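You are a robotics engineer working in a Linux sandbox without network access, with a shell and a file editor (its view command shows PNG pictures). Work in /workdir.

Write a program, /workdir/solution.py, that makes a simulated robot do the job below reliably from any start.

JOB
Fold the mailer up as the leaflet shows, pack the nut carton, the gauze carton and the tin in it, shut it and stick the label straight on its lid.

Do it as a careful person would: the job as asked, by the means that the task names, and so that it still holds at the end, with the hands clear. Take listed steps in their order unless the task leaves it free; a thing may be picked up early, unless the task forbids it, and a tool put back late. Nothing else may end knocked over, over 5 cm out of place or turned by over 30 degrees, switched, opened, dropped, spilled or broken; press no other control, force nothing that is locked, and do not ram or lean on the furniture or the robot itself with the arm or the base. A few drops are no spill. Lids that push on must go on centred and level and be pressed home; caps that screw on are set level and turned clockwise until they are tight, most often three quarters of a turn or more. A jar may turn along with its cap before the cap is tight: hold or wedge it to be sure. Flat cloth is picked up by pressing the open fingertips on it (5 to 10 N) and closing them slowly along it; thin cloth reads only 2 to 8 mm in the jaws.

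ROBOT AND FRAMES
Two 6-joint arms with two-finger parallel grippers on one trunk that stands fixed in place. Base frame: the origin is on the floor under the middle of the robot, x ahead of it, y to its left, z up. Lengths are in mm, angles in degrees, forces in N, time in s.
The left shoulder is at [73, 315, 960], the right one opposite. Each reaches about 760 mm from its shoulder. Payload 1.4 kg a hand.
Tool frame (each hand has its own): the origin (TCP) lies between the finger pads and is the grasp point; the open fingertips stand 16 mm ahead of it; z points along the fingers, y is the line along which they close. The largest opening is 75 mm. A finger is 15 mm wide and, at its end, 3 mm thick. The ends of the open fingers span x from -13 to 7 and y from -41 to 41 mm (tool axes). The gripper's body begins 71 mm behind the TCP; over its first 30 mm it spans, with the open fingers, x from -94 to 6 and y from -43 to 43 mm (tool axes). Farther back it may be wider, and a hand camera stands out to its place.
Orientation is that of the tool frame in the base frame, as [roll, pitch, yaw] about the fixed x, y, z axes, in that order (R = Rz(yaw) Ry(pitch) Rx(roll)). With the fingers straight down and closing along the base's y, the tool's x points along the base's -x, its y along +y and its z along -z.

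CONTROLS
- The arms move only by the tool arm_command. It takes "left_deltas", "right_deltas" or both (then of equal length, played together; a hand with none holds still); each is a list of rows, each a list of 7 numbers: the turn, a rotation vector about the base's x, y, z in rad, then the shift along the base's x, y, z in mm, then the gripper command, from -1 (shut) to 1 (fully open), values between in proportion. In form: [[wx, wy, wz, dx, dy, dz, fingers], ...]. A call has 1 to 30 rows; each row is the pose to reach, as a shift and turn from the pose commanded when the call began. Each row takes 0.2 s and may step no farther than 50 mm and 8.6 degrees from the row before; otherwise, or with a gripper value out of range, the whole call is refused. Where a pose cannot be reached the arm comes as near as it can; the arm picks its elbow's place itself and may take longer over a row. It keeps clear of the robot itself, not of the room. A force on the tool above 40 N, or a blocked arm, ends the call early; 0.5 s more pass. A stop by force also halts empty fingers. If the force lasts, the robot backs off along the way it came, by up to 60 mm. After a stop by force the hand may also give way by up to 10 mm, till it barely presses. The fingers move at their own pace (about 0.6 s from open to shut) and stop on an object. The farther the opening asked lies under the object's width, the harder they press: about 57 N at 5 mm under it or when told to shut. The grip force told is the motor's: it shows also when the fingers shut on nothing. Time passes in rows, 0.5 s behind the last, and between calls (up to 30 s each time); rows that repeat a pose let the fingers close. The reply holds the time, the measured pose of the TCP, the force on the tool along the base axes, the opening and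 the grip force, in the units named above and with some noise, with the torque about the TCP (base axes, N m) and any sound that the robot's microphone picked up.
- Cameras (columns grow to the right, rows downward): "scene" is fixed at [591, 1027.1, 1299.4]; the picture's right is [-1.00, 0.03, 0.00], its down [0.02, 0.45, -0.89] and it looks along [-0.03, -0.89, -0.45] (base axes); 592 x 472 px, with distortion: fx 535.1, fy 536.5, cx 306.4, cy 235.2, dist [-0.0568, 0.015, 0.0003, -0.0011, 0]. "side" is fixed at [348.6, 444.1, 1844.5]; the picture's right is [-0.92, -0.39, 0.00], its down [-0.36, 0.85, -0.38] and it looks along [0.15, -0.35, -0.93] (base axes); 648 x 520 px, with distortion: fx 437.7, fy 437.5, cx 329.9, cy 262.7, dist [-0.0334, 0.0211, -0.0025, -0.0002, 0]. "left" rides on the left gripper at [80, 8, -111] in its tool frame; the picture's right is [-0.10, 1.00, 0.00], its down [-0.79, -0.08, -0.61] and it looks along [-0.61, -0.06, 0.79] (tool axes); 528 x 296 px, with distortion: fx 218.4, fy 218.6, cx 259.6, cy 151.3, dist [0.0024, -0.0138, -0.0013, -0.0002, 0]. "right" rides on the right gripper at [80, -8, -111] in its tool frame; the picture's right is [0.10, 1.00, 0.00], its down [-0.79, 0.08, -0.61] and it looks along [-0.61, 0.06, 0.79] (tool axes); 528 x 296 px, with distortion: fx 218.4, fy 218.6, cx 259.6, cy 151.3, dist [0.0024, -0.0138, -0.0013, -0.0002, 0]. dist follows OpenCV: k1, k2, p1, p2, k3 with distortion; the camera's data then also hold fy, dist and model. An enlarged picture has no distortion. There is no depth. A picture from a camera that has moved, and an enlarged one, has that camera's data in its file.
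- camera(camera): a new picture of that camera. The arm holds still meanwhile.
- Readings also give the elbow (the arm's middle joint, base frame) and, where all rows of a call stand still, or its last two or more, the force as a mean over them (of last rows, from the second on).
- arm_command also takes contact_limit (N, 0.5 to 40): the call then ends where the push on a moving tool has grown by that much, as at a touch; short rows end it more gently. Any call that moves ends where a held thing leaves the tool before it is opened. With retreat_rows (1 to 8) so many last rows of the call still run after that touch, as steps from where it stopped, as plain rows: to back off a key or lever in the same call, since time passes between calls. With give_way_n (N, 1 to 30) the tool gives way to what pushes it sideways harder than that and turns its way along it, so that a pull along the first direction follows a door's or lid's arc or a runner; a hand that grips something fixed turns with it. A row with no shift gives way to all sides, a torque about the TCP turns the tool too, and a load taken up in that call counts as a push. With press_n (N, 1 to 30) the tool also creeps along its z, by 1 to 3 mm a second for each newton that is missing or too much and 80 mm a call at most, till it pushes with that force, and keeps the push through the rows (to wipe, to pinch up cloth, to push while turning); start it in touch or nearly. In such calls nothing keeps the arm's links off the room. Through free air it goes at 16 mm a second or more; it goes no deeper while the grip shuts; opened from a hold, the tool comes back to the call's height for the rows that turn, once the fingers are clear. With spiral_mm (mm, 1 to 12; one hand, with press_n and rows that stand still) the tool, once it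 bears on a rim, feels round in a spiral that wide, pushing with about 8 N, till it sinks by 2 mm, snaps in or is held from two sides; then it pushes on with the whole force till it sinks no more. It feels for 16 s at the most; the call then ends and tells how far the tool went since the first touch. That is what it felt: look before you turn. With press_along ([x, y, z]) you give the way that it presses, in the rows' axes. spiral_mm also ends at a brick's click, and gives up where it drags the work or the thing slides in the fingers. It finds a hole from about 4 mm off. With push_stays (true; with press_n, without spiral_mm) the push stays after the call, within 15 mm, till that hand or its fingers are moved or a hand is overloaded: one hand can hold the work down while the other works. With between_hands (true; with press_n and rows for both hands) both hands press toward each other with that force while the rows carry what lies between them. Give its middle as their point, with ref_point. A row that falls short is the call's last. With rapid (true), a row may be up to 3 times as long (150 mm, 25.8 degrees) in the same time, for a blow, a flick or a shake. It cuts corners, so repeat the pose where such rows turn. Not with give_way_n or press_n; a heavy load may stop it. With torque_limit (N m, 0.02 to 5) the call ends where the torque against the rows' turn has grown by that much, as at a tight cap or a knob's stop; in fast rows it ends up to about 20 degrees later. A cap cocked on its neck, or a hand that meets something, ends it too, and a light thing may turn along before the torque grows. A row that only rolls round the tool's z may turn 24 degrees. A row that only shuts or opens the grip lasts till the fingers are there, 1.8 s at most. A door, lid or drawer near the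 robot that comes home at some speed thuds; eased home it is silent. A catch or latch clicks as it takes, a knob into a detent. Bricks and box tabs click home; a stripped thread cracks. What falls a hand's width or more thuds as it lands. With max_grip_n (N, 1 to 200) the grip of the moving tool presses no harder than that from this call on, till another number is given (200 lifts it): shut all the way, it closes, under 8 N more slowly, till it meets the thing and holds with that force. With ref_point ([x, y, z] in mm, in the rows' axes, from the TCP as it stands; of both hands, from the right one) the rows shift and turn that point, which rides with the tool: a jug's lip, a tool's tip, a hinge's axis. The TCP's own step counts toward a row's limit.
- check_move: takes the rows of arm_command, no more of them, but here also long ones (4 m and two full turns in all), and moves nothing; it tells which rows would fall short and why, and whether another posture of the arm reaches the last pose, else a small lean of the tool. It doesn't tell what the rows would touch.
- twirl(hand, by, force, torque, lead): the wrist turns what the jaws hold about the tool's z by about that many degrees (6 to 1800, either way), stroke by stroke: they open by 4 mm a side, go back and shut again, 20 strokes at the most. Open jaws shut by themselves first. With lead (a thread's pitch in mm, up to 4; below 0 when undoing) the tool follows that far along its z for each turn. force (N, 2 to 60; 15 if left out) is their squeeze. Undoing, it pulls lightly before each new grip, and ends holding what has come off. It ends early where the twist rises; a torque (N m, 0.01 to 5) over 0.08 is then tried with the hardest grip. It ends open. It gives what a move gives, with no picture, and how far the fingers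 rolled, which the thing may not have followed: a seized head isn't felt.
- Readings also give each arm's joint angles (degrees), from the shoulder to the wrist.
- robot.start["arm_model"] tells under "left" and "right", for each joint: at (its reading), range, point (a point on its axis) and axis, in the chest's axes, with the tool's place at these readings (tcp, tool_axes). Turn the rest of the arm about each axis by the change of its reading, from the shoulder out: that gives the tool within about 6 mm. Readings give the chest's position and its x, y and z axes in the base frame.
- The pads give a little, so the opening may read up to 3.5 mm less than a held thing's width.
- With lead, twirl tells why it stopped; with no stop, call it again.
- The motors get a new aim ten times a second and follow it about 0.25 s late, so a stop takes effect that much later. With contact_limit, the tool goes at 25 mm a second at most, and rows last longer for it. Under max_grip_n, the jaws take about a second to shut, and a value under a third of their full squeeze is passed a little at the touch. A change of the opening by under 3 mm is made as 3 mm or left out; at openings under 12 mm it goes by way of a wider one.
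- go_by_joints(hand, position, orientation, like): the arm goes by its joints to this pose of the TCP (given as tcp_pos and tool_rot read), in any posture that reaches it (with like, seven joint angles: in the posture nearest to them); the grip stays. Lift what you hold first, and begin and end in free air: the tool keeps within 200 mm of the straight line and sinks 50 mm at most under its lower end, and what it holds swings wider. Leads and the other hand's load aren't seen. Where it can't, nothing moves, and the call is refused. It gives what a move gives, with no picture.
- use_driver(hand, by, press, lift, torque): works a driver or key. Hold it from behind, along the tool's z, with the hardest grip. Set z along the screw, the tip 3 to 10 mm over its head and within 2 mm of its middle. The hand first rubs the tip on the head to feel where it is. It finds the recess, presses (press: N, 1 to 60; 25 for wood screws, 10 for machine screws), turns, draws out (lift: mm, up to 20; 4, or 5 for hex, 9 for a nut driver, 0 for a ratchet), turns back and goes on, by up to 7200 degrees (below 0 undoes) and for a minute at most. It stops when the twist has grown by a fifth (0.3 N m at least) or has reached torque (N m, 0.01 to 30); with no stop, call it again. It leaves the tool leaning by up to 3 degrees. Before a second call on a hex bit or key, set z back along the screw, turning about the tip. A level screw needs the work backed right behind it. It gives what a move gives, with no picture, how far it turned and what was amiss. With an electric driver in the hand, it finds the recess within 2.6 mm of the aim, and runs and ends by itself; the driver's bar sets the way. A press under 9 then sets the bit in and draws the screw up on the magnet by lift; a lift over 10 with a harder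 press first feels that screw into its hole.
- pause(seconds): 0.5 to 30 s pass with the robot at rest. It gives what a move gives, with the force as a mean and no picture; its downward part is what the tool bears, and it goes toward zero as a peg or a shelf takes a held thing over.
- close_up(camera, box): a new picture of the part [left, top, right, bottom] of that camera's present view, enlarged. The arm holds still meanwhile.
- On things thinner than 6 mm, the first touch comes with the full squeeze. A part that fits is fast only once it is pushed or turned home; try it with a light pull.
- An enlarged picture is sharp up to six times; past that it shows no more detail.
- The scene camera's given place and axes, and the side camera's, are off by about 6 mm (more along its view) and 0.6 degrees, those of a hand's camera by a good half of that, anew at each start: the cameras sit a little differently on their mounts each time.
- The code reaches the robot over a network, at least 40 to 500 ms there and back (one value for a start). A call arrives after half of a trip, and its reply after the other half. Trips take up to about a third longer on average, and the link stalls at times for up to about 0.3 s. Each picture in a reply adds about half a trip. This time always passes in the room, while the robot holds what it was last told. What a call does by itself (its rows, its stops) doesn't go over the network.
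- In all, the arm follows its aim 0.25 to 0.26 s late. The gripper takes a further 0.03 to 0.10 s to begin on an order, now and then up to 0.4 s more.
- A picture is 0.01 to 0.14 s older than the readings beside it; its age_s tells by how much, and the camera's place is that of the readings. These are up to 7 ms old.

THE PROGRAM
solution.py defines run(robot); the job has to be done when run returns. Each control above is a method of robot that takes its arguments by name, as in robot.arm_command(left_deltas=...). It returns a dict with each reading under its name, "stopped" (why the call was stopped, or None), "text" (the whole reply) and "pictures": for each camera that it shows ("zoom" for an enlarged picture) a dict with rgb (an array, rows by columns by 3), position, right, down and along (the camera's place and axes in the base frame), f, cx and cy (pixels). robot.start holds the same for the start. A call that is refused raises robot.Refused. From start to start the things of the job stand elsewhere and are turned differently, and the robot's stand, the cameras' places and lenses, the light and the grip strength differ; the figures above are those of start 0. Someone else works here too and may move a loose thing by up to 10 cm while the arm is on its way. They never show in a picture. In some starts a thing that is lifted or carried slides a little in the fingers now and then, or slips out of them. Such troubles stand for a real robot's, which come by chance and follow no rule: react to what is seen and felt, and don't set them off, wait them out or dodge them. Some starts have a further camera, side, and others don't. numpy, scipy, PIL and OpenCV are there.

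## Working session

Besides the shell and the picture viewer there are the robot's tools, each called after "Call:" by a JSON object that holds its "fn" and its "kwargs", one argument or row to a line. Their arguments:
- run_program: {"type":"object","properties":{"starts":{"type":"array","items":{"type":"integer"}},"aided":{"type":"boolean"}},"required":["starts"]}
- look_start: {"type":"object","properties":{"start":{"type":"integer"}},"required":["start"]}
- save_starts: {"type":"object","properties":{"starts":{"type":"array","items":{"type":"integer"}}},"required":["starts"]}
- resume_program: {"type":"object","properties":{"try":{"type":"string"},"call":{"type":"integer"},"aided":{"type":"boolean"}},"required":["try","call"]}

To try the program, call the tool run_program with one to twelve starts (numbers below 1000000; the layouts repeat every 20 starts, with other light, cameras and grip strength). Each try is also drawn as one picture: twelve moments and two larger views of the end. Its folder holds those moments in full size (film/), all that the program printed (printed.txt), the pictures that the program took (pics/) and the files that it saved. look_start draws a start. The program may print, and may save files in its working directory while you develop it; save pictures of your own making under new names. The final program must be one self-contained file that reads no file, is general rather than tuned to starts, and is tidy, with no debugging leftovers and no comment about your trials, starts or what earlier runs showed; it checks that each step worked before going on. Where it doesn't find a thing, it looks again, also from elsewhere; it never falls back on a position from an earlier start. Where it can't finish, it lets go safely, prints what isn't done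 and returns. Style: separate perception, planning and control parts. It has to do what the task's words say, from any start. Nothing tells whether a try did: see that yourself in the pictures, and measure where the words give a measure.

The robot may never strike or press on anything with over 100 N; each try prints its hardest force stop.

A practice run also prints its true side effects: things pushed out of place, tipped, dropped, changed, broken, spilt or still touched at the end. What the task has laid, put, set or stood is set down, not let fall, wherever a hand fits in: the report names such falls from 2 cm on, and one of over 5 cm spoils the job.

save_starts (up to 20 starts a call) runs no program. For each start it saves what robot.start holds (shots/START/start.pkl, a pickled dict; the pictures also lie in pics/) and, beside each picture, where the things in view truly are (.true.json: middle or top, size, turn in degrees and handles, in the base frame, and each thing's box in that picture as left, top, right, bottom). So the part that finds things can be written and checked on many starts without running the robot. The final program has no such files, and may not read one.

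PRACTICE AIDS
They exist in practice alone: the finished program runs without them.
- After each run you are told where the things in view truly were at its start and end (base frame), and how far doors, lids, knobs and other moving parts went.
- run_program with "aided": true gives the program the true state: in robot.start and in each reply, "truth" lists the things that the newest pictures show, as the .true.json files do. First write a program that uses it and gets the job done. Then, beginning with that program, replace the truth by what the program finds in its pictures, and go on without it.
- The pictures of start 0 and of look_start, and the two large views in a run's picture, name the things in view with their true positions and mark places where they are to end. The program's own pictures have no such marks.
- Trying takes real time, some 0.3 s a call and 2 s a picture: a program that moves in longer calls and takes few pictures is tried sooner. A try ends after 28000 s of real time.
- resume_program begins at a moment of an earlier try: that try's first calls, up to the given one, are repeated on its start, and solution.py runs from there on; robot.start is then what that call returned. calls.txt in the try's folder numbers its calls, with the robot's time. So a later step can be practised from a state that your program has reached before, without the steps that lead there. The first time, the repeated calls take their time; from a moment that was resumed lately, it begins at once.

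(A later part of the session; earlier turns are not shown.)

```bash
cd /workdir && cat src/see.py
```

```text
GOOD_FIT = 0.42
SEARCH_ORDER = ['back'] + [name for name in CREASES if name not in ('back', 'topL', 'topR')]
TELLTALES = {'back': ('base', 'tuck', 'lid'), 'lid': ('tuck',), 'front': ('front_earL', 'front_earR'), 'outerL': ('topL', 'innerL'),
             'outerR': ('topR', 'innerR')}
MAP_CELL = 6.0
TABLE_MAP = np.dstack([*np.mgrid[-90:1050:MAP_CELL, -660:660:MAP_CELL], np.full((190, 220), TABLE)])
WORK_AREA = (np.abs(TABLE_MAP[..., 0] - 530) < 200) & (np.abs(TABLE_MAP[..., 1]) < 450)
BLANK_MAP = np.min(list(OUTLINE_MAPS.values()), 0)


def off_blank(place, points):
    """How far points on the table lie outside the flat blank in this place."""
    flat = apply(inverse(place), points)[..., :2] - MAP_ORIGIN
    within = np.clip(flat, 0, (679, 629))
    return sample(BLANK_MAP, within) + np.linalg.norm(flat - within, axis=-1)


def colours_at(views, cells):
    seen = [(view, *view.sees(TABLE_MAP[cells])) for view in views]
    return np.vstack([sample(view.rgb, pixels)[shown] for view, pixels, shown in seen]).astype(float)


def find_palette(views, place=None):
    """The mat's colour in one camera's views, and the card's tint beside it; None if they show too little. Without the
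    flat blank's place, the mat is taken to be the greyer half of the table."""
    if place is None:
        colours = colours_at(views, WORK_AREA)
        ranked = colours[np.argsort(tint_of(colours / 128))]
        mat, card = (ranked[int(a * len(ranked)):int(b * len(ranked))] for a, b in ((.15, .45), (.8, .95)))
    else:
        off = off_blank(place, TABLE_MAP)
        mat, card = colours_at(views, WORK_AREA & (off > 25) & (off < 150)), colours_at(views, off < -12)
    if min(len(mat), len(card)) < 150:
        return None
    mat = np.median(mat, 0) + 1
    return mat, max(0.1, np.median(tint_of(card / mat)))


def find_blank(views):
    """The flat blank's place, and the places in which the single views show it; None if it is not found."""
    yaws, reach = np.arange(0, 360, 5), int(330 / MAP_CELL)
    patch = np.dstack([*np.mgrid[-reach:reach + 1, -reach:reach + 1] * MAP_CELL, np.zeros((2 * reach + 1,) * 2)])
    offs = [off_blank(flat_frame(0, 0, yaw), patch) for yaw in yaws]
    stencils = [np.float32((off < 1) - 1.0 * ((off > 1) & (off < 35))) for off in offs]
    matches = []
    for view in views:
        pixels, shown = view.sees(TABLE_MAP)
        evidence = (2 * sample(view.card, pixels) - 1) * (shown & (TABLE_MAP[..., 0] > 230))
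        matches.append(np.array([cv2.matchTemplate(evidence, s, cv2.TM_CCORR) / np.abs(s).sum() for s in stencils]))
    window = dict(size=(5, 19, 19), mode=('wrap', 'nearest', 'nearest'))
    total = sum(maximum_filter(match, **window) + 0.2 * match for match in matches)
    near = maximum_filter(total == total.max(), **window)

    def place(scores):
        turn, i, j = np.unravel_index(scores.argmax(), scores.shape)
        return flat_frame(*TABLE_MAP[i + reach, j + reach, :2], wrap(yaws[turn]))
    singles = [(view, place(match * near)) for view, match in zip(views, matches) if match[near].max() > 0.4]
    return (place(total), singles) if len(singles) > 1 else None


def survey_blank(world, views):
    """Find the flat blank in the first views, and with it the cameras' colours and errors. Returns whether it was found."""
    by_camera = {view.camera: [v for v in views if v.camera == view.camera] for view in views}
    world.palettes = {camera: find_palette(by_camera[camera]) for camera in HANDS}
    found = find_blank([world.adopt(view) for view in views if view.camera in HANDS])
    if found is None:
        return False
    world.may_have_slid(30, 10, found[0])
    spots = vec((-170, -20, CARD), (170, -20, CARD), (0, 220, CARD))
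    for view, pixels in [(view, view.project(apply(place, spots))) for view, place in found[1]]:
        world.observe_spots(view, spots, pixels, 4.0)
    world.observe([view for view, _ in found[1]])
    palettes = {camera: find_palette([world.adopt(v) for v in own], world.ground) for camera, own in by_camera.items()}
    world.palettes.update({camera: palette for camera, palette in palettes.items() if palette})
    used = [view for view, _ in found[1]]
    world.observe([world.adopt(view) for view in views if view.camera in world.palettes and view not in used])
    return True


def likeness(world, views, folds=None, panels=PANELS, slack=0.5):
    """For each panel, how well its cut edges show within this many mm of the model's, and over how many samples. Once
    the box stands, the lid's edges count only above its rim, where they cannot be taken for the walls'."""
    frames, total = world.panels(**(folds or {})), np.zeros((len(PANELS), 2))
    which = np.array([name in panels for name in PANELS])[EDGE_PANEL]
    of_lid = np.isin(list(PANELS), carried_by('lid'))[EDGE_PANEL[which]] & ('back' in world.locked)
    for view in views:
        *edges, seen = world.edges_in(view, frames, which)
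        seen &= ~of_lid | (edges[0][:, 2] > TABLE + 81)
        if seen.any():
            points, pixels, normals, cut = (values[seen] for values in edges)
            reach = 0.7 + slack * view.f[0] / np.linalg.norm(points - view.pose[:3, 3], axis=1)[:, None]
            strength = edge_strength(view, pixels, normals, cut, np.linspace(-reach, reach + np.maximum(cut, 0)[:, None], 9)[..., 0].T).max(1)
            card = sample(view.card, pixels - (reach + 2) * normals)
            merit = np.tanh(strength / 0.06) * (0.3 + 0.7 * card) + 0.3 * card - 0.65 - (points[:, 2] < TABLE - 4)
            np.add.at(total, EDGE_PANEL[which][seen], np.column_stack([merit, np.ones(len(merit))]))
    return total.T


def fold_choices(world, name):
    """The states to try for one crease, and the panels that tell them apart."""
    if name == 'back':
        return ([dict(back=a, tilt=a) for a in np.arange(0, 45, 1.0)] + [dict(back=a, tilt=0) for a in np.arange(30, 125, 1.0)]), PANELS
    if name.startswith('inner'):
        return [{'top' + name[-1]: 0.46 * a, name: 0.54 * a} for a in range(0, 190, 3)], [name]
    if name == 'lid' and world.doubt('tuck') + world.folds['tuck'] > 15:
        return [dict(lid=a, tuck=t) for a in range(-12, 99, 3) for t in (0, *range(36, 130, 9))], carried_by(name)
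    low, high = (-40, 130) if 'ear' in name else (-8, 104) if name.startswith('outer') else (-15, 130)
    return [{name: a} for a in np.arange(low, high, 2.5)], [name] if name.startswith('outer') else carried_by(name)


def find_place(world, views, folds):
    """The place near the known one in which the mailer, so folded, covers nothing but card in the views."""
    frames, ground = world.panels(**folds), world.ground
    points = np.vstack([apply(frames[name], np.insert(EDGE_POINT - 4 * EDGE_NORMAL, 2, 1.5, 1)[EDGE_PANEL == i][::3])
                        for i, name in enumerate(PANELS)])
    shifts = np.mgrid[-120:121:8, -120:121:8, :1].reshape(3, -1).T
    best = (-np.inf, ground)
    for turn in range(-48, 49, 4):
        turned = about(ground[:3, 3], UP, turn)
        scores = -0.02 * (np.linalg.norm(shifts, axis=1) + abs(turn))
        for view in views:
            pixels, shown = view.sees(apply(turned, points) + shifts[:, None])
            scores += np.where(shown, sample(view.card, pixels), 0.8).sum(1)
        best = max(best, (scores.max(), frame(p=shifts[scores.argmax()]) @ turned @ ground), key=lambda pair: pair[0])
    return best[1]


def track_mailer(world, views, former):
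    """Fit the mailer to the views, whether it has been folded as expected or is nearer its former folds, and also if
    it has been moved. Returns how good the fit is."""
    for name in ANGLES:
        world.expect(name, *world.locked.get(name, (None, np.hypot(world.doubt(name), 1.0))))
    prior, expected = (world.x, world.cov), world.folds
    unsure = [name.replace('tilt', 'back') for name in ANGLES if world.doubt(name) > 3.5]

    def fit(place, folds, spread):
        world.x, world.cov = prior[0].copy(), prior[1].copy()
        world.may_have_slid(spread, spread / 2, place)
        for name in folds.keys() - world.locked.keys():
            angle = folds[name]
            world.expect(name, angle, min(world.doubt(name) + abs(angle - expected[name]), 10 if name.startswith('top') else 1.5 * spread))
        world.observe(views, 4)

    def search(name):
        states, panels = fold_choices(world, name)

        def merit(state):
            surprise = min(abs(state.get(name, world.folds[name]) - folds[name]) for folds in (expected, former))
            return likeness(world, views, state, panels, 1.5)[0].sum() - 3 * bool(state) - min(surprise, 40) / (8 if name in unsure else 3)
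        for crease, angle in max([{}] + states, key=merit).items():
            world.expect(crease, angle)

    def refine(place, folds):
        fit(place, folds, 4)
        for searched in unsure, ():
            score, samples = likeness(world, views)
            poor = [name for name, bad in zip(PANELS, score < 0.33 * samples - 1) if bad]
            for name in SEARCH_ORDER:
                if name not in world.locked and (name in searched or set(poor) & {name, *TELLTALES.get(name, ())}):
                    search(name)
            fit(world.ground, world.folds, 1.5)
        score, samples = likeness(world, views).sum(1)
        return score, score / max(samples, 100), world.x, world.cov
    results = [refine(world.ground, expected)]
    rocked = [dict(former, back=a, tilt=a) for a in (12, 25) if former['back'] < 45]
    for folds in [former, expected] + rocked:
        if max(result[1] for result in results) < GOOD_FIT:
            world.x, world.cov = prior
            results.append(refine(find_place(world, [world.adopt(view) for view in views], folds), folds))
    _, share, world.x, world.cov = max(results, key=lambda result: result[0])
    if share < GOOD_FIT / 2:
        world.x, world.cov = prior
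    return share


def mosaic(views, level):
    """The colours on the table's map, as most of the views show them if all that they show lay at this level."""
    seen = [(view, *view.sees(TABLE_MAP + (level - TABLE) * UP)) for view in views]
    colours = np.ma.array([sample(view.colour, pixels) for view, pixels, _ in seen],
                          mask=[np.dstack([~shown] * 3) for _, _, shown in seen])
    return np.ma.median(colours, 0).filled(1).astype(np.float32)


def find_table_edge(colours, blank):
    """Where the table ends towards the robot: a rim's width before the mat does."""
    beside = (np.abs(TABLE_MAP[..., 1]) < 480) & (off_blank(blank, TABLE_MAP) > 10)
    rim = ((tint_of(colours) > 0.15) & beside).sum(1) > 0.6 * beside.sum(1)
    x = TABLE_MAP[:, 0, 0]
    return x[rim & (x < 450)].max(initial=BASE['left'][0]) - 10


def find_leaflet(colours):
    """The solid that the leaflet's stand fills, or None."""
    white = cv2.morphologyEx(np.uint8((colours.min(2) > 1.15) & (tint_of(colours) < 0.06)), cv2.MORPH_OPEN, np.ones((2, 25)))
    if white.sum() < 100:
        return None
    foot = cv2.boxPoints(cv2.minAreaRect(np.float32(TABLE_MAP[white > 0][:, :2])))
    return np.array([(*corner, TABLE + z) for corner in foot for z in (0, 250)])


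def rectangle(width, length):
    return vec((-1, -1), (1, -1), (1, 1), (-1, 1)) * (width / 2, length / 2)


class Looks:
    """A thing's looks: a white patch of this size amid a hue, which weights on the logarithms of red, green and blue
    and an offset tell. The hue fills a body of this outline and height; one without height is a mere surround."""

    def __init__(self, patch, hue, outline, height, yaws):
        self.patch, self.hue, self.outline, self.height, self.yaws = rectangle(*patch), vec(*hue), outline, height, yaws

    def marks(self, view, pixels):
        """How much each pixel has the hue, and how white it is."""
        colour = sample(view.colour, pixels)
        hue, white = np.log(colour + 0.1) @ self.hue[:3] + self.hue[3], np.minimum((colour.min(-1) - 0.9) / 0.4, 1)
        if not self.height:
            white *= 1 - sample(view.card, pixels)
        return [np.float32(np.clip(mark, 0, 1)) for mark in (hue / 0.3, white)]

    def stencils(self, yaw, foot, cell, half):
        """Weights for the two marks on a map of the top's plane, on which the foot shows shifted this far."""
        def drawn(points):
            hull = cv2.convexHull(np.round(16 * (points[:, ::-1] / cell + half)).astype(np.int32))
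            return cv2.fillConvexPoly(np.zeros((2 * half + 1,) * 2, np.uint8), hull, 1, shift=4)

        def rim(area, width):
            return (cv2.distanceTransform(area, cv2.DIST_L2, 3) * cell < width) & (area > 0)

        def contrast(area, whole, width):
            ring = rim(1 - whole, width)
            return np.float32(area / area.sum() - ring / max(ring.sum(), 1))
        top, patch = (outline @ rot(UP, yaw)[:2, :2].T for outline in (self.outline, self.patch))
        body, patch = drawn(np.vstack([top, top + foot])), drawn(patch)
        return contrast(body > patch, body, self.height / 2), contrast(rim(patch, 5), patch, 4.5) * self.patch.any()


THINGS = {'gauze carton': Looks((45, 34), (-2, 3, -1, -0.1), rectangle(52, 44), ITEM_HEIGHT, range(0, 180, 10)),
          'nut carton': Looks((32, 62), (-1, 0, 1, -0.15), rectangle(42, 72), ITEM_HEIGHT, range(0, 180, 10)),
          'tin': Looks((0, 0), (1, -2, 1, -0.1), cv2.ellipse2Poly((0, 0), (240, 240), 0, 0, 360, 10) / 10, ITEM_HEIGHT, (0,)),
          'label': Looks((60, 85), (0, 0, -1.5, 0.5), rectangle(104, 129), 0, range(-90, 90, 10)),
          'peeled label': Looks((60, 85), (0, 0, 0, 1), rectangle(70, 95), 0, range(-90, 90, 6))}


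def match_thing(view, name, plane, reach, cell, yaws):
    """How well a thing shows at best with its top in this plane, within this reach of the origin, and in what pose."""
    looks = THINGS[name]
    half = int((np.linalg.norm(looks.outline, axis=1).max() + 1.4 * looks.height) / cell)
    n = int(reach / cell) + half
    spots = np.dstack([*np.mgrid[-n:n + 1, -n:n + 1] * cell, np.zeros((2 * n + 1,) * 2)])
    pixels, shown = view.sees(apply(plane, spots))
    marks = [mark * shown for mark in looks.marks(view, pixels)]
    eye, best = apply(inverse(plane), view.pose[:3, 3]), (-np.inf,)
    foot = np.clip(eye[:2] * looks.height / (abs(eye[2]) + looks.height), -18, 18)
    for yaw in yaws:
        hue, white = (cv2.matchTemplate(*pair, cv2.TM_CCORR) for pair in zip(marks, looks.stencils(yaw, foot, cell, half)))
        merit = np.maximum(hue, 0) * (bool(looks.height) + white)
        i, j = np.unravel_index(merit.argmax(), merit.shape)
        if merit[i, j] > best[0]:
            best = merit[i, j], plane @ frame(rot(UP, yaw), spots[i + half, j + half])
    return best


def find_thing(views, name, plane, reach, share=1.0):
    """The pose in which a thing stands on this plane, within this reach of its origin; None if less than this
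    share of it shows."""
    looks, matches = THINGS[name], []
    for view in views:
        top = plane @ frame(p=looks.height * UP)
        top[:3, 3] = match_thing(view, name, top, reach, 2.5, looks.yaws)[1][:3, 3]
        top = match_thing(view, name, top, min(reach, 20), 1.5, looks.yaws)[1]
        matches.append(match_thing(view, name, top, 4, 0.5, range(-7, 8) if len(looks.yaws) > 1 else (0,)))
    merit, top = max(matches, key=lambda match: match[0])
    return top @ frame(p=-looks.height * UP) if merit > share * (0.2 if looks.height else 0.55) else None
```

```bash
cd /workdir && cat src/dev.py; cat mk.sh; cat fk.sh; cat lg.sh; ls /tmp/*.py; ls tools
```

```text
# ---- development helpers (not in the final program)
import pickle, base64, zlib, time
np.set_printoptions(suppress=True, precision=1, linewidth=200)
SHORT={'front wall':'front','back wall':'back','lid':'lid','tuck flap':'tuck'}
for _s,_t in (('left','L'),('right','R')):
    for _a,_b in (('front ear','front_ear'),('back ear','back_ear'),('outer wall','outer'),('wall top','top'),('inner wall','inner'),('lid wing','wing')): SHORT[_s+' '+_a]=_b+_t
def abbr(n): return n.replace('front_ear','fe').replace('back_ear','be').replace('outer','o').replace('inner','i').replace('wing','w').replace('top','t').replace('front','F').replace('back','B')
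class DevRig(Rig):
    told={};known={};shots=[];truth={};fresh={};log=[];ncall=0
    def after_call(s):
        Rig.after_call(s)
        for l in s.reply['text'].split('\n'):
            if l and not l.startswith(('left_','right_','time','chest')) and 'allow a turn' not in l and 'so far' not in l: print('   !',l.replace('approached as far as the arm can','').replace('; the commanded pose is now the measured one','')[:130]);DevRig.ncall+=1;assert s.ncall<16,'too many warnings'
        s.note(s.reply)
        if 0: pickle.dump({h:(s.joints(h),joints_for(h,s.aimed[h]),s.heading[h],s.force(h),s.reply[h+'_torque'],s.push[h]) for h in HANDS if h not in s.adrift},f)
    def picture(s,camera,around=None):
        R=s.robot
        class Spy:
            def __getattr__(_,n):
                def f(**k): o=getattr(R,n)(**k);s.note(o,True);return o
                return f
        s.robot=Spy()
        try: return Rig.picture(s,camera,around)
        finally: s.robot=R
    def note(s,r,more=False):
        if not more: DevRig.fresh={};DevRig.named=set()
        for t in r.get('truth',[]):
            o=s.truth.get(t['name']);s.named.add(t['name'])
            if o and not t['name'].startswith('mailer ') and o['centre'][2]==t['centre'][2] and np.linalg.norm(np.subtract(o['centre'],t['centre']))>(25 if t['name']=='mailer' else 4): print('   moved',t['name'],o['centre'],t['centre'],o['yaw'],t['yaw'])
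            s.truth[t['name']]=t
            if 'now' in t: DevRig.fresh[SHORT[t['name'][7:]]]=DevRig.known[SHORT[t['name'][7:]]]=t['now']
    def say(s,tag,hands=HANDS):
        Mi=inverse(s.world.ground);t=f"{tag:8s}"
        for h in hands:
            part=foremost(s.goal[h][:3,:3],-UP,s.gap[h]);p=apply(Mi@s.tool(h),part);c=apply(Mi@s.goal[h],part)
            t+=f" {h[0]}{p} e{c-p} F{(Mi[:3,:3]@s.force(h)).round()}"
        m=s.truth.get('mailer')
        if m: t+=f" M{apply(Mi,m['centre']).round()} {wrap(m['yaw']-s.world.x[5]):.0f} {m['tilt']} "+' '.join(f'{abbr(n)}={a:.0f}' for n,a in s.fresh.items() if abs(a-s.told.get(n,0))>1.5);s.told.update({n:a for n,a in s.fresh.items() if abs(a-s.told.get(n,0))>1.5})
        print(' '.join(t.split()).replace('[ ','['))
    def keep(s,v,overlay=False,tag=''):
        im=v.rgb.copy()
        if overlay:
            _,px,_,_,seen=s.world.edges_in(v,s.world.panels())
            for p in px[seen]: cv2.circle(im,(int(round(p[0])),int(round(p[1]))),1,(255,0,0),-1)
        k=min(400/im.shape[1],300/im.shape[0]);im=cv2.resize(im,None,fx=k,fy=k,interpolation=cv2.INTER_AREA)
        o=np.zeros((300,400,3),np.uint8);o[:im.shape[0],:im.shape[1]]=im[:300,:400];cv2.putText(o,f'{len(s.shots)} {tag}',(3,14),0,.5,(255,255,0));s.shots.append(o)
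        ims=s.shots[(len(s.shots)-1)//16*16:];ims=ims+[o*0]*(-len(ims)%4)
        cv2.imwrite(f'mont{(len(s.shots)-1)//16}.jpg',np.vstack([np.hstack(ims[i:i+4]) for i in range(0,len(ims),4)])[...,::-1])
    def snap(s,cam='scene',at=(0,0,60),w=200,tag=''):
        if cam in HANDS: v=s.picture(cam)
        else:
            c=apply(s.world.ground,at);R=s.cameras[cam].pose[:3,:3]
            v=s.picture(cam,[c+w*(R[:,0]+.75*R[:,1])*k for k in (-1,1)])
        s.keep(v,tag=tag);s.record([v],tag);return v
    def record(s,views,tag,**k):
        d=dict(k,tag=tag,pal=s.world.palettes,truth=dict(s.truth),x=s.world.x.copy(),cov=s.world.cov.astype(float),fresh=dict(s.fresh),mailer=s.truth.get('mailer'),mounts=MOUNTS,
          views=[dict(camera=v.camera,post={h:(p.q,p.heading,p.gap) for h,p in v.postures.items()},pic=dict(rgb=cv2.imencode('.png',v.rgb)[1],right=v.given[:3,0],down=v.given[:3,1],along=v.given[:3,2],position=v.given[:3,3],f=v.f[0],fy=v.f[1],cx=v.centre[0],cy=v.centre[1],dist=v.dist)) for v in views])
        with open('views.pkl','ab') as f: pickle.dump(d,f)
    def checkpoint(s,name,extra=None):
        s.reply=s.robot.pause(seconds=0.5);s.note(s.reply)
        d={k:getattr(s,k) for k in [*s.__dict__,'truth','told'] if k not in ('robot','world','reply','cameras','wait')}
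        cams={n:dict(rgb=v.rgb.shape,right=v.given[:3,0],down=v.given[:3,1],along=v.given[:3,2],position=v.given[:3,3],f=v.f[0],fy=v.f[1],cx=v.centre[0],cy=v.centre[1],dist=v.dist) for n,v in s.cameras.items()}
        pickle.dump(dict(rig=d,world=s.world.__dict__,cams=cams,mounts=MOUNTS,extra=extra),open(f'ck_{name}_{s.reply["time_s"]}.pkl','wb'))
def restore(robot,blob):
    d=pickle.loads(zlib.decompress(base64.b64decode(blob)))
    w=World();w.__dict__.update(d['world']);MOUNTS.update(d['mounts'])
    r=DevRig.__new__(DevRig);r.__dict__.update(d['rig']);r.robot=robot;r.world=w;r.reply=robot.start if 'left_tcp_pos' in robot.start else robot.pause(seconds=0.5);r.note(r.reply)
    r.cameras={n:View(dict(c,rgb=np.zeros(c['rgb'],np.uint8)),n,r.postures()) for n,c in d['cams'].items()}
    r.extra=d['extra'];r.__dict__.setdefault('adrift',set())
    return w,r
def at(w,p,R,tip=TIP): return w.ground@frame(R,np.asarray(p,float)-R@tip)
class DevJob(Job):
    off=vec(0,0);dyaw=0;aided=True;nlook=0;merit=0;last=''
    def trace(s,tag,hand):
        if tag.split()[0] in('near','seen','shows','label','FAILED'): print('  ',tag,*[s.merit]*(tag[0] in 'sl'))
        else: s.rig.say(tag,[hand])
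    def survey(s):
        views,tips=Job.survey(s);s.rig.record(views+tips,'survey');w=s.world;m=s.rig.truth.get('mailer')
        if m: s.off=w.x[:2]-m['centre'][:2];s.dyaw=wrap(w.x[5]-m['yaw'])
        print('off',s.off,round(s.dyaw,1),'sd',np.sqrt(np.diag(w.cov))[[0,1,5]],'edge',s.table_edge,'leaflet',s.planner.solids.get('leaflet',np.zeros((1,1)))[:,0].min().round())
    def true_pose(s,n):
        t=s.rig.truth[n];return flat_frame(*(t['centre'][:2]+s.off),t['yaw']+90*(n=='nut carton'),LABEL_LEVEL if n=='label' else TABLE+BOARD)
    def see(s,views):
        r,w=s.rig,s.world;m=r.truth.get('mailer');s.nlook+=1;t=time.process_time();e=w.folds
        r.record(views,f'look{s.nlook}',former=s.former);fit=Job.see(s,views);f=w.folds
        print(f'look{s.nlook} fit {fit:.2f} {time.process_time()-t:.0f}s',w.x[[0,1,5]].round(),*[f'{abbr(k)}={a:.0f}' for k,a in f.items() if abs(a-s.former[k])>3 or abs(a-e[k])>8],'|',
          *([np.round(apply(w.panels()['base'],(0,0,1.5))[:2]-s.off-m['centre'][:2]),round(wrap(w.x[5]-m['yaw']-s.dyaw))] if 'mailer' in r.named else []),*[f'ERR {abbr(k)}={f[k]:.0f}/{a:.0f}' for k,a in r.fresh.items() if abs(f[k]-a)>4])
        r.keep(views[0],True,str(s.nlook));return fit
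    def peer(s,*a):
        v=Job.peer(s,*a);s.rig.record([v],'peer');s.rig.keep(v,False,'peer');return v
    def locate(s,h,n):
        P=Job.locate(s,h,n)
        if n in s.rig.truth: D=inverse(s.true_pose(n))@P;print('   located',n,D[:3,3],round(wrap(yaw_of(D),180)))
        return P
    def items(s):
        if 'tin' not in s.rig.truth: return
        w,r=s.world,s.rig
        print('   things',[(n[:3],apply(inverse(w.ground),r.truth[n]['centre']+vec(*s.off,0)).round().tolist(),round(wrap(r.truth[n]['yaw']-w.x[5],180))) for n in (*ITEMS,'label') if n in r.truth])
    def go(s,first='survey',last=None):
        names=[f.__name__ for f in Job.STEPS]
        for n in names[names.index(first):]:
            if n!=first: s.ck(n)
            print('==',n,f'{time.time()-T0:.0f}s cpu {time.process_time():.0f}s');getattr(s,n)()
            if n in('pack_items','stick_label'): s.items()
            if n==last: break
    def ck(s,n): s.rig.checkpoint(n,dict(job={k:v for k,v in s.__dict__.items() if k not in('rig','world','planner')},solids=s.planner.solids,laden=s.planner.laden))
def resumed(robot):
    if 'CKS' in globals():
        t=robot.start.get('time_s') or robot.pause(seconds=0.5)['time_s'];globals()['CK']=CKS[min(CKS,key=lambda k:abs(k-t))]
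    w,r=restore(robot,CK);j=DevJob(r);j.__dict__.update(r.extra['job']);j.planner.laden=r.extra['laden']
    if type(j.holding)==set: j.holding=dict.fromkeys(j.holding,'back')
    for n,v in r.extra['solids'].items(): j.planner.avoid(n,v)
    return j
def fresh(robot):
    r=DevRig(robot,World());r.note(robot.start);return DevJob(r)
T0=time.time();_print=print;TAIL=[]
def print(*a,**k):
    with open('log.txt','a') as f: _print(*a,**k,file=f)
    if LOUD: _print(*a,**k)
LOUD=__name__=='lib'
_choose=Planner.choose
def _why(s,hand,options,path,arms=np.zeros((0,3)),**k):
    try: return _choose(s,hand,options,path,arms,**k)
    except Failed as e:
        if isinstance(path,list):
            print('  ',e,len(path));k=int(str(e).split()[-4])
            for st in path[max(0,k-1):k+1]:
                A=inverse(s.world.ground)@_why(s,hand,options,st,arms)[1][0].pose;print('   alone z',A[:3,2],'x',A[:3,0],apply(A,TIP))
            raise
        rows=[];E=np.zeros((0,3));rooms={}
        for o in [options[i] for i in s.random.permutation(len(options))[:400]]:
            row=[]
            for g in path(*o[1:]):
                q=joints_for(hand,g.pose);key=str((g.folds,g.touch))
                if key not in rooms: rooms[key]=s.room(g.folds,g.touch)
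                row.append([-99,0,0,0] if q is None else [s.joint_room(hand,q,g.push),s.clearance(hand,q,g.gap,E,E),s.clearance(hand,q,g.gap,rooms[key],E),s.clearance(hand,q,g.gap,E,arms)])
            if not row: continue
            row=np.array(row);rows.append((np.minimum(row.min(0),0)[[0,2,3]].sum(),row,path(*o[1:])))
        for sc,row,gs in sorted(rows,key=lambda r:-r[0])[:2]:
            g=gs[row[:,0].argmin()];A=inverse(s.world.ground)@g.pose
            print('  why',hand,'z',A[:3,2],'x',A[:3,0],'[joint,self,room,arms]',row.min(0).round(),'at',row.argmin(0),'of',len(row),'q',joints_for(hand,g.pose))
            g=gs[row[:,2].argmin()];d={n:hand_shape(hand,round(g.gap)).distances(g.pose,s.mailer_cloud(g.folds,[n]))-HAND_MARGINS for n in PANELS if n not in g.touch}
            print('     gap',round(g.gap),{n:(int(v.argmin()),round(v.min())) for n,v in d.items() if v.min()<2})
        raise
Planner.choose=_why

_match=match_thing
def match_thing(*a):
    o=_match(*a);DevJob.merit=round(float(o[0]),2);return o
def guarded(f):
    def g(robot):
        import traceback
        try: f(robot)
        except Exception as e:
            for p in {print,_print}: p('EXC',repr(e),*[f'{t.name}:{t.lineno}' for t in traceback.extract_tb(e.__traceback__)][3:])
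    return g
def load(f):
    o=[];f=open(f,'rb')
    while 1:
        try:o.append(pickle.load(f))
        except EOFError: return o
def reload(d):
    MOUNTS.update(d['mounts']);w=World();w.x,w.cov=d['x'].copy(),d['cov'].copy()
    vs=[View(dict(v['pic'],rgb=cv2.imdecode(v['pic']['rgb'],1)),v['camera'],{h:Posture(h,*p) for h,p in v['post'].items()}) for v in d['views']]
    w.palettes=dict(d.get('pal',{}))
    for v in vs: w.adopt(v)
    return w,vs
def sheet(ims,name='/tmp/m.jpg',cols=3,size=(528,296)):
    ims=[cv2.resize(i,size,interpolation=cv2.INTER_AREA) for i in ims];ims+=[ims[0]*0]*(-len(ims)%cols)
    cv2.imwrite(name,np.vstack([np.hstack(ims[i:i+cols]) for i in range(0,len(ims),cols)])[...,::-1])
#!/bin/bash
# usage: mk.sh [run_dir checkpoint] < experiment   -> solution.py ; prints the call number to resume from
cd /workdir
cat src/geo.py src/model.py src/world.py $(ls src/see.py src/plan.py 2>/dev/null) src/ctl.py $(ls src/job.py 2>/dev/null) src/dev.py > lib.py
cp lib.py solution.py
if [ -n "$1" ]; then python3 - "$1" "$2" <<'PY'
import sys,glob,zlib,base64
d=glob.glob(f'runs/{sys.argv[1]}*')[0]
f=sorted(glob.glob(f'{d}/ck_{sys.argv[2]}_*.pkl'))[0];t=float(f.split('_')[-1][:-4])
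L=[l.split() for l in open(d+'/calls.txt') if 'pause' in l]
print('resume',d.split('/')[1],'call',min(L,key=lambda l:abs(float(l[1])-t))[:2],t)
open('solution.py','a').write(f"\nCK='{base64.b64encode(zlib.compress(open(f,'rb').read())).decode()}'\n")
PY
fi
cat >> solution.py
#!/bin/bash
cd /workdir; OMP_NUM_THREADS=1 python3 fake.py $1 2>&1 | grep -v '^ *[~^]' | awk '/^  File/{f=$0;getline;l=$0;next} {if(l!=""){print f;print l;l=""} print}'
#!/bin/bash
# lg.sh run_start [from-pattern] [to-pattern]
sed -n "/${2:-.}/,/${3:-ZZZZ}/p" /workdir/runs/$1*/log.txt | grep -v 'why\|gap \|near\|^front\|^back\|^wing\|^lower\|^lid' | sed -E 's/ ERR (t|i|fe|be)[LR]=[0-9]+\/(8[0-9]|9[0-9])//g' | cut -c1-170
/tmp/a.py
/tmp/blank.py
/tmp/cal.py
/tmp/e.py
/tmp/e2.py
/tmp/e_start.py
/tmp/f.py
/tmp/flat.py
/tmp/full.py
/tmp/g.py
/tmp/k.py
/tmp/lab.py
/tmp/lat.py
/tmp/leaf.py
/tmp/mklook.py
/tmp/o.py
/tmp/plan_braced.py
/tmp/pr.py
/tmp/s.py
/tmp/sub.py
/tmp/t.py
/tmp/th.py
/tmp/th2.py
/tmp/tips.py
/tmp/top.py
/tmp/tr.py
f.py
o.py
s.py
src_074
src_079
sub.py
```

```bash
cd /workdir && cp /tmp/{tr,th,th2,full,sub}.py tools/ && cat /tmp/th2.py; echo ------; cat fake.py; echo -----; cat fake_more.py; echo ----; cat /tmp/sub.py; cat /tmp/tr.py
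```

```text
from lib import *
import glob,sys
for f in sorted(glob.glob('runs/079*/views.pkl')):
    D=load(f);d=D[0];w,vs=reload(d);vs=vs[:8];st=int(f.split('start')[1].split('/')[0]);T=pickle.load(open('truths.pkl','rb'))[st%20];o=f'{st} '
    for n in (*ITEMS,'label'):
        lv=LABEL_LEVEL if n=='label' else TABLE+BOARD;tr=[0];fa=[0]
        for v in vs:
            p=find_thing([v],n,flat_frame(480,0,-90,lv),570,-1);(tr if np.linalg.norm(p[:2,3]-T[n]['centre'][:2])<30 else fa).append(DevJob.merit)
        o+=f'{n[:3]} {sorted(tr)[-2:]}/{max(fa)} '
    print(o)
    for d in D:
        if d['tag']!='peer': continue
        w,vs=reload(d);v=vs[0]
        if np.linalg.norm(apply(inverse(w.ground),v.pose[:3,3])[:2])>120: continue
        o='   '
        for n,lv in [(n,3) for n in ITEMS]+[('peeled label',72)]:
            p=find_thing([v],n,w.ground@frame(p=lv*UP),90,-1);t=d['truth'].get(n.split('peeled ')[-1]);ok=t and np.linalg.norm(p[:2,3]-t['centre'][:2])<15
            o+=f"{n[:3]}{'+' if ok else ' '}{DevJob.merit} "
        print(o)
------
"""dry run of solution.py against a kinematic stand-in: catches code and planning errors.  python3 fake.py [start]"""
import sys,time,os,numpy as np
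import solution as S
from solution import *
S.LOUD=True;N=int(sys.argv[1]) if sys.argv[1:] else 21
class Fake:
    Refused=RuntimeError
    def __init__(s):
        s.t=s.n=0
        if hasattr(S,'CK'):
            d=pickle.loads(zlib.decompress(base64.b64decode(S.CK)));s.P=dict(d['rig']['aimed']);s.g=dict(d['rig']['gap']);s.cams=d['cams'];s.start=s.rep()
        else:
            s.start=pickle.load(open(f'/workdir/shots/{N%20}/start.pkl','rb'));s.P={h:link_frames(h,SURVEY[0])[6] for h in HANDS};s.g=dict.fromkeys(HANDS,0);s.start.update(s.rep())
            s.cams={n:dict(p,rgb=p['rgb'].shape) for n,p in s.start['pictures'].items()}
    def rep(s):
        r=dict(stopped=None,text='',time_s=round(s.t,1))
        for h in HANDS: r.update({h+'_tcp_pos':s.P[h][:3,3],h+'_tool_rot':Rotation.from_matrix(s.P[h][:3,:3]).as_euler('xyz',degrees=True),h+'_joint angles':np.insert(joints_for(h,s.P[h]),2,0),h+'_finger_gap':s.g[h],h+'_ft_force':[0,0,0],h+'_torque':[0,0,0],h+'_finger_force':0})
        return r
    def arm_command(s,**k):
        s.n+=1
        for h in HANDS:
            if h+'_deltas' in k: d=k[h+'_deltas'][-1];n=len(k[h+'_deltas']);s.P[h]=frame(rot_of(d[:3])@s.P[h][:3,:3],s.P[h][:3,3]+d[3:6]);s.g[h]=(d[6]+1)*37.5
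        s.t+=.2*n+.7;return s.rep()
    def pause(s,seconds): s.t+=seconds;return s.rep()
    def camera(s,camera,box=None): s.pics=getattr(s,'pics',0)+1;p=dict(s.cams[camera],rgb=np.zeros((20,20,3),np.uint8));return dict(pictures={camera:p,'zoom':p})
    close_up=camera
os.makedirs(f'/tmp/fake{N}',exist_ok=True);os.chdir(f'/tmp/fake{N}');os.system('rm -f *')
def survey(s):
    w=s.world;w.x,w.cov,w.palettes=pickle.load(open(f'/tmp/sv{N}.pkl','rb'));s.rig.truth.update(pickle.load(open('/workdir/truths.pkl','rb'))[N%20])
    s.off=w.x[:2]-s.rig.truth['mailer']['centre'][:2];s.map_table(reload(load(f'/workdir/runs/075_start{N}/views.pkl')[0])[1][:8]);print('leaflet',s.planner.solids['leaflet'][:,0].min().round())
DevJob.survey=survey;DevJob.see=DevRig.record=DevRig.say=DevJob.trace=lambda *a,**k:None
Rig.met_nothing=lambda *a:False
exec(open('/workdir/fake_more.py').read())
f=Fake();t=time.time();S.run(f);print('calls',f.n,'pics',f.pics,'sim',round(f.t),'cpu',round(time.time()-t))
-----
Hands.check_grip=lambda *a:None
DevJob.see=lambda *a:1
S.likeness=lambda *a,**k:np.ones((2,2))
DevRig.keep=lambda *a,**k:None
_find=S.find_thing;_n={}
def ft(views,name,plane,reach,least=None):
    if reach>500: return _find(views,name,plane,reach)
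    if reach==130: return JOB.true_pose(name)
    if reach==90:
        _n[name]=_n.get(name,0)+1;return plane if _n[name]>1 else None
    return plane
S.find_thing=ft
_go=DevJob.go
def go(s,*a): globals()['JOB']=s;_go(s,*a)
DevJob.go=go
DevJob.trace=lambda s,t,h:t.startswith('FAIL') and print(t)
----
def sub(f,a,b):
    f='/workdir/src/'+f+'.py';s=open(f).read();assert s.count(a)==1,(f,a[:40],s.count(a));open(f,'w').write(s.replace(a,b))
def put(f,name,text):
    """replace the def/class `name` (top level or method) by text; append if absent"""
    import re
    f='/workdir/src/'+f+'.py';s=open(f).read();m=re.search(r'^( *)(def|class) '+name+r'\b',s,re.M);text=text.strip('\n')
    if not m: s=s.rstrip('\n')+('\n\n' if text.startswith(' ') else '\n\n\n')+text+'\n'
    else:
        e=re.compile(r'\n+(?= {0,%d}\S)'%len(m.group(1))).search(s,m.end());end=e.start() if e else len(s.rstrip('\n'))
        s=s[:m.start()]+text+s[end:] if text else s[:m.start()].rstrip('\n')+s[end:]
    open(f,'w').write(s)
from lib import *
import sys
def test(run,only=None,jog=None):
    D=[d for d in load(f'runs/{run}/views.pkl') if d['tag'].startswith('look')];former=dict.fromkeys(ANGLES,0.)
    for d in D:
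        n=int(d['tag'][4:])
        if only and n not in only: continue
        w,vs=reload(d);t=time.process_time();e=w.folds
        if jog is not None: w.x[[0,1,5]]+=jog
        s=track_mailer(w,vs,d.get('former',former));former=f=w.folds;m=d['mailer'];sc,ns=likeness(w,vs)
        print(n,f'{s:.2f} {time.process_time()-t:.0f}s',(apply(w.panels()['base'],(0,0,1.5))-m['centre']).round(),round(wrap(w.x[5]-m['yaw'])),'ERR',*[f'{abbr(k)}={f[k]:.0f}/{a:.0f}' for k,a in d['fresh'].items() if abs(f[k]-a)>3],'| chg',*[f'{abbr(k)}={f[k]:.0f}/{e[k]:.0f}' for k in f if abs(f[k]-e[k])>12 and k not in d['fresh']],'| poor',*[abbr(k) for k,a,b in zip(PANELS,sc,ns) if a<.33*b-1])
def get(run,n):
    d=[d for d in load(f'runs/{run}/views.pkl') if d['tag']==f'look{n}'][0];w,vs=reload(d)
    for k,a in d['fresh'].items(): w.expect(k,a,.5)
    w.expect('tilt',d['mailer']['tilt'],1);w.observe(vs,4);return w,vs
def draw(w,vs):
    ims=[]
    for v in vs[:3]:
        im=v.rgb.copy();_,px,_,_,seen=w.edges_in(v,w.panels())
        for p in px[seen][::2]: cv2.circle(im,(int(round(p[0])),int(round(p[1]))),0,(255,0,0),-1)
        ims.append(im)
    sheet(ims+[np.dstack([np.uint8(v.card*255*(1-.5*v.mask))]*3) for v in vs[:3]],size=(480,360))
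```

```bash
cd /workdir && cat src/ctl.py
```

```text
DEAD_UP, DEAD_DOWN = vec(.33, 1.28, .72, .75, .72, .55), vec(.33, 1.4, 1.1, .75, .72, .55)


def read_pose(reply, hand):
    return frame(Rotation.from_euler('xyz', reply[hand + '_tool_rot'], degrees=True).as_matrix(), reply[hand + '_tcp_pos'])


def row_between(start, end, gap):
    return np.r_[rotvec_of(end[:3, :3] @ start[:3, :3].T), end[:3, 3] - start[:3, 3], np.clip(gap / 37.5 - 1, -1, 1)].tolist()


def lead(heading):
    """How far a joint's aim has to run ahead of it to overcome its friction."""
    return heading * np.where(heading > 0, DEAD_UP, DEAD_DOWN)


class Rig:
    """Drives the soft arms to true poses, and takes pictures."""

    def __init__(self, robot, world):
        self.robot, self.world, self.reply = robot, world, robot.start
        self.aimed = {h: read_pose(self.reply, h) for h in HANDS}
        self.heading = {h: np.zeros(6) for h in HANDS}
        self.gap = {h: min(75.0, self.reply[h + '_finger_gap']) for h in HANDS}
        self.push = {h: np.zeros(3) for h in HANDS}
        self.sounds, self.adrift = [], set()
        for hand in HANDS:
            MOUNTS[hand] = inverse(self.aimed[hand]) @ View(robot.start['pictures'][hand]).given
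        self.cameras = {name: View(p, name, self.postures()) for name, p in robot.start['pictures'].items()}
        self.goal = {h: self.tool(h) for h in HANDS}

    def joints(self, hand):
        q = joints_for(hand, read_pose(self.reply, hand))
        coarse = np.delete(np.array(self.reply[hand + '_joint angles'], float), 2)
        return coarse if q is None or np.abs(q - coarse).max() > 0.5 else (q + coarse) / 2

    def posture(self, hand):
        return Posture(hand, self.joints(hand), self.heading[hand], max(0.0, self.reply[hand + '_finger_gap']))

    def postures(self):
        return {h: self.posture(h) for h in HANDS}

    def tool(self, hand):
        return self.world.tool(self.posture(hand))

    def tip(self, hand):
        return apply(self.tool(hand), TIP)

    def force(self, hand):
        return np.array(self.reply.get(hand + '_mean force', self.reply[hand + '_ft_force']), float)

    def met_nothing(self, hand):
        """Whether the pushing fingertips have run ahead of their goal as they do in free air."""
        push = self.push[hand]
        return (self.tip(hand) - apply(self.goal[hand], TIP)) @ push > 2.2 * push @ push

    def opening(self, hand):
        return self.reply[hand + '_finger_gap']

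    def _joints_to_read(self, hand, pose, heading, error):
        """The joint readings at which the tool truly has this pose; error is the last known read-to-true step."""
        for _ in range(2):
            read = pose @ inverse(error)
            q = joints_for(hand, read)
            if q is None:
                raise Failed(f'the {hand} arm cannot reach {np.round(pose[:3, 3])}')
            error = inverse(read) @ self.world.tool(Posture(hand, q, heading, 0))
        exact = joints_for(hand, pose @ inverse(error))
        return q if exact is None else exact, error

    def _aims(self, hand, goals):
        """Poses to command for these goals, ahead of them by the joints' friction and the push; with the headings."""
        last, heading, out = self.joints(hand), self.heading[hand].copy(), []
        error = inverse(link_frames(hand, last)[-1]) @ self.tool(hand)
        play = self.world.x[self.world.at[hand]][18:24]
        for goal in goals:
            q, error = self._joints_to_read(hand, goal.pose, heading, error)
            turned = np.where(np.abs(q - last) > 0.12, np.sign(q - last), heading)
            q += (turned - heading) * play
            last = np.where((q - last) * turned > 0, q, last)
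            heading = turned
            aim = np.clip(q + lead(heading) + strain(hand, q, goal.push), LIMITS[:, 0] + .7, LIMITS[:, 1] - .7)
            out.append((link_frames(hand, aim)[-1], goal.gap, heading))
        return out

    def _resample(self, paths, speed, turn):
        """Cut the hands' paths, which have equally many goals, into rows of at most this length and turn."""
        rows = {h: [] for h in paths}
        last = {h: Goal(self.goal[h], self.gap[h], self.push[h]) for h in paths}
        for i in range(max(map(len, paths.values()))):
            ends = {h: p[min(i, len(p) - 1)] for h, p in paths.items()}
            ends = {h: g if isinstance(g, Goal) else Goal(g) for h, g in ends.items()}
            parts = 1 + int(max(max(*np.divide(apart(last[h].pose, ends[h].pose), (speed, turn)),
                                    np.linalg.norm(ends[h].push - last[h].push) / 2) for h in paths))
            for h, b in ends.items():
                a = last[h]
                gap = a.gap if b.gap is None else b.gap
                rows[h] += [Goal(blend(a.pose, b.pose, s), a.gap + s * (gap - a.gap), a.push + s * (b.push - a.push))
                            for s in np.arange(1, parts + 1) / parts]
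                last[h] = rows[h][-1]
        return rows

    def _send(self, aims, **options):
        """Play rows of (pose, opening, heading). A call also ends where card gives in the fingers or a single row is
        out of reach; the rows then go on."""
        mishaps = 0
        while any(aims.values()):
            steps = {h: [] for h in aims}
            for row in zip(*aims.values()):
                before = [steps[h][-1][0] if steps[h] else self.aimed[h] for h in aims]
                parts = 1 + int(max(max(np.divide(apart(A, end[0]), (48, 8.3))) for A, end in zip(before, row)))
                for h, A, (B, *rest) in zip(aims, before, row):
                    steps[h] += [(blend(A, B, (k + 1) / parts), *rest) for k in range(parts)]
            rows = {h + '_deltas': [row_between(self.aimed[h], P, gap) for P, gap, _ in steps[h][:30]] for h in aims}
            self.reply = self.robot.arm_command(**rows, **options)
            self.after_call()
            text, stopped = self.reply['text'], self.reply['stopped']
            short = {h for h in steps if h + ' hand out of reach' in text}
            ended = re.search(r'row (\d+)', text) if stopped or short else None
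            done = int(ended[1]) if ended else 30
            aims = {h: todo[done:] or todo[-1:] * bool(stopped) for h, todo in steps.items()}
            for h, todo in steps.items():
                self.aimed[h], self.gap[h], self.heading[h] = todo[:max(1, done - (h in short))][-1]
            self.adrift |= short
            if stopped:
                for h in HANDS:
                    aims.setdefault(h, [(self.aimed[h], self.gap[h], self.heading[h])] * max(map(len, aims.values())))
                    self.aimed[h] = read_pose(self.reply, h)
            mishaps += 1 if 'left the tool' in text else 9 * bool(stopped) + 2 * len(short)
            if mishaps > 8:
                for h in HANDS if stopped else short:
                    self.goal[h], self.push[h] = self.tool(h), np.zeros(3)
                    self.adrift.add(h)
                raise Failed(stopped or 'a pose is out of reach')

    def after_call(self):
        for line in self.reply['text'].splitlines():
            if line.startswith('heard:'):
                self.sounds += [sound.strip() for sound in line[6:].split(',')]

    def move(self, paths, speed=25.0, turn=6.0, dwell=1, **options):
        """Lead one hand or both through goals (or bare poses). Speed and turn are per row."""
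        rows = self._resample(paths, speed, turn)
        aims = {h: self._aims(h, r) for h, r in rows.items()}
        for h, r in rows.items():
            self.goal[h], self.push[h] = r[-1].pose, r[-1].push
        self._send({h: a + a[-1:] * dwell for h, a in aims.items()}, **options)

    def grip(self, hand, gap, force=200):
        """Move only the fingers. Returns the opening at which they end."""
        self._send({hand: [(self.aimed[hand], gap, self.heading[hand])] * (8 if gap == 0 else 3)}, max_grip_n=force)
        return self.opening(hand)

    def regain(self, hand):
        """After a call that ended early the commanded pose is unsure: in free air, command it anew. Returns whether
        that was needed."""
        aim = joints_for(hand, self.aimed[hand])
        if hand not in self.adrift and aim is not None and np.abs(aim - self.joints(hand)).max() < 2.5:
            return False
        pose = read_pose(self.reply, hand)
        try:
            self.reply = self.robot.go_by_joints(
                hand=hand, position=pose[:3, 3].tolist(),
                orientation=Rotation.from_matrix(pose[:3, :3]).as_euler('xyz', degrees=True).tolist())
        except self.robot.Refused:
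            return False
        self.aimed[hand], self.goal[hand] = pose, self.tool(hand)
        self.adrift.discard(hand)
        return True

    def wait(self, seconds):
        self.reply = self.robot.pause(seconds=seconds)
        self.after_call()

    def settle(self, hand, within=1.0, tries=4):
        """In free air, nudge the joints until the fingertip is this near its goal. Returns how near it is."""
        for attempt in range(tries + 1):
            miss = np.linalg.norm(self.tip(hand) - apply(self.goal[hand], TIP))
            if miss <= within or attempt == tries:
                return miss
            now, heading = self.joints(hand), self.heading[hand]
            frames = link_frames(hand, now)
            q, _ = self._joints_to_read(hand, self.goal[hand], heading, inverse(frames[6]) @ self.tool(hand))
            levers = np.radians(joint_levers(hand, frames, apply(frames[6], TIP))).T
            wanted, best = apply(self.goal[hand], TIP) - self.tip(hand), None
            for flips in np.ndindex(2, 1, 2, 2, 2, 1):
                way = np.where(flips, -1, 1) * np.where(heading == 0, 1, heading)
                A = np.vstack([levers, np.eye(6) * 0.6]) * way
                size, cost = nnls(A, np.r_[wanted, 0.6 * (q - now)])
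                cost += 0.35 * sum(flips)
                if best is None or cost < best[0]:
                    best = cost, way, size * way
            _, way, change = best
            play = self.world.x[self.world.at[hand]][18:24]
            aim = np.where(way == heading, joints_for(hand, self.aimed[hand]), now + lead(way) + 2 * play * way) + change
            aim = np.clip(aim, LIMITS[:, 0] + .7, LIMITS[:, 1] - .7)
            self._send({hand: [(link_frames(hand, aim)[-1], self.gap[hand], way)] * 2})

    def picture(self, camera, around=None):
        """A new view; with points to keep in it, an enlarged one."""
        if around is None:
            picture = self.robot.camera(camera=camera)['pictures'][camera]
        else:
            whole = self.cameras[camera]
            whole.postures = self.postures()
            pixels = whole.project(around, self.world.camera_pose(whole))
            low = np.clip(pixels.min(0) - 4, 0, whole.size - 40)
            high = np.clip(pixels.max(0) + 4, low + 40, whole.size)
            picture = self.robot.close_up(camera=camera, box=[int(v) for v in (*low, *high)])['pictures']['zoom']
        return self.world.adopt(View(picture, camera, self.postures()))
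```

```bash
cd /workdir && ./mk.sh < /dev/null && python3 - <<'E'
from lib import *
import glob
ims=[]
for f in sorted(glob.glob('runs/079*/views.pkl')):
    D=load(f)
    for d in D:
        if d['tag']!='peer': continue
        w,vs=reload(d);v=vs[0]
        if np.linalg.norm(apply(inverse(w.ground),v.pose[:3,3])[:2])>120: continue
        t=d['truth'].get('nut carton')
        if t and np.linalg.norm(apply(inverse(w.ground),t['centre'])[:2])<80 and w.folds['lid']<30:
            p=find_thing([v],'nut carton',w.ground@frame(p=3*UP),90,-1)
            print(f,DevJob.merit,apply(inverse(w.ground),p[:3,3]),apply(inverse(w.ground),t['centre']),v.rgb.shape)
            px=np.dstack(np.meshgrid(np.arange(v.rgb.shape[1]),np.arange(v.rgb.shape[0]))).astype(float)
            h,wh=THINGS['nut carton'].marks(v,px)
            ims+=[v.rgb,np.dstack([np.uint8(h*255)]*3),np.dstack([np.uint8(wh*255)]*3)]
sheet(ims[:9],size=(480,360))
E
```

```text
runs/079_start20/views.pkl 0.09 [-32.5   2.    3. ] [-30.4   5.4  11. ] (296, 528, 3)
runs/079_start20/views.pkl 0.1 [-33.   3.   3.] [-30.2   5.7  11. ] (296, 528, 3)
runs/079_start20/views.pkl 0.15 [-30.5  19.    3. ] [-31.7  19.8  11. ] (296, 528, 3)
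runs/079_start20/views.pkl 0.11 [-31.   10.5   3. ] [-31.5  11.1  11. ] (296, 528, 3)
runs/079_start20/views.pkl 0.07 [-31.    4.5   3. ] [-31.7   5.8  11. ] (296, 528, 3)
runs/079_start20/views.pkl 0.09 [-29.   5.   3.] [-31.8   5.5  11. ] (296, 528, 3)
runs/079_start21/views.pkl 0.19 [-29.5   0.    3. ] [-30.9  -2.   11. ] (296, 528, 3)
```

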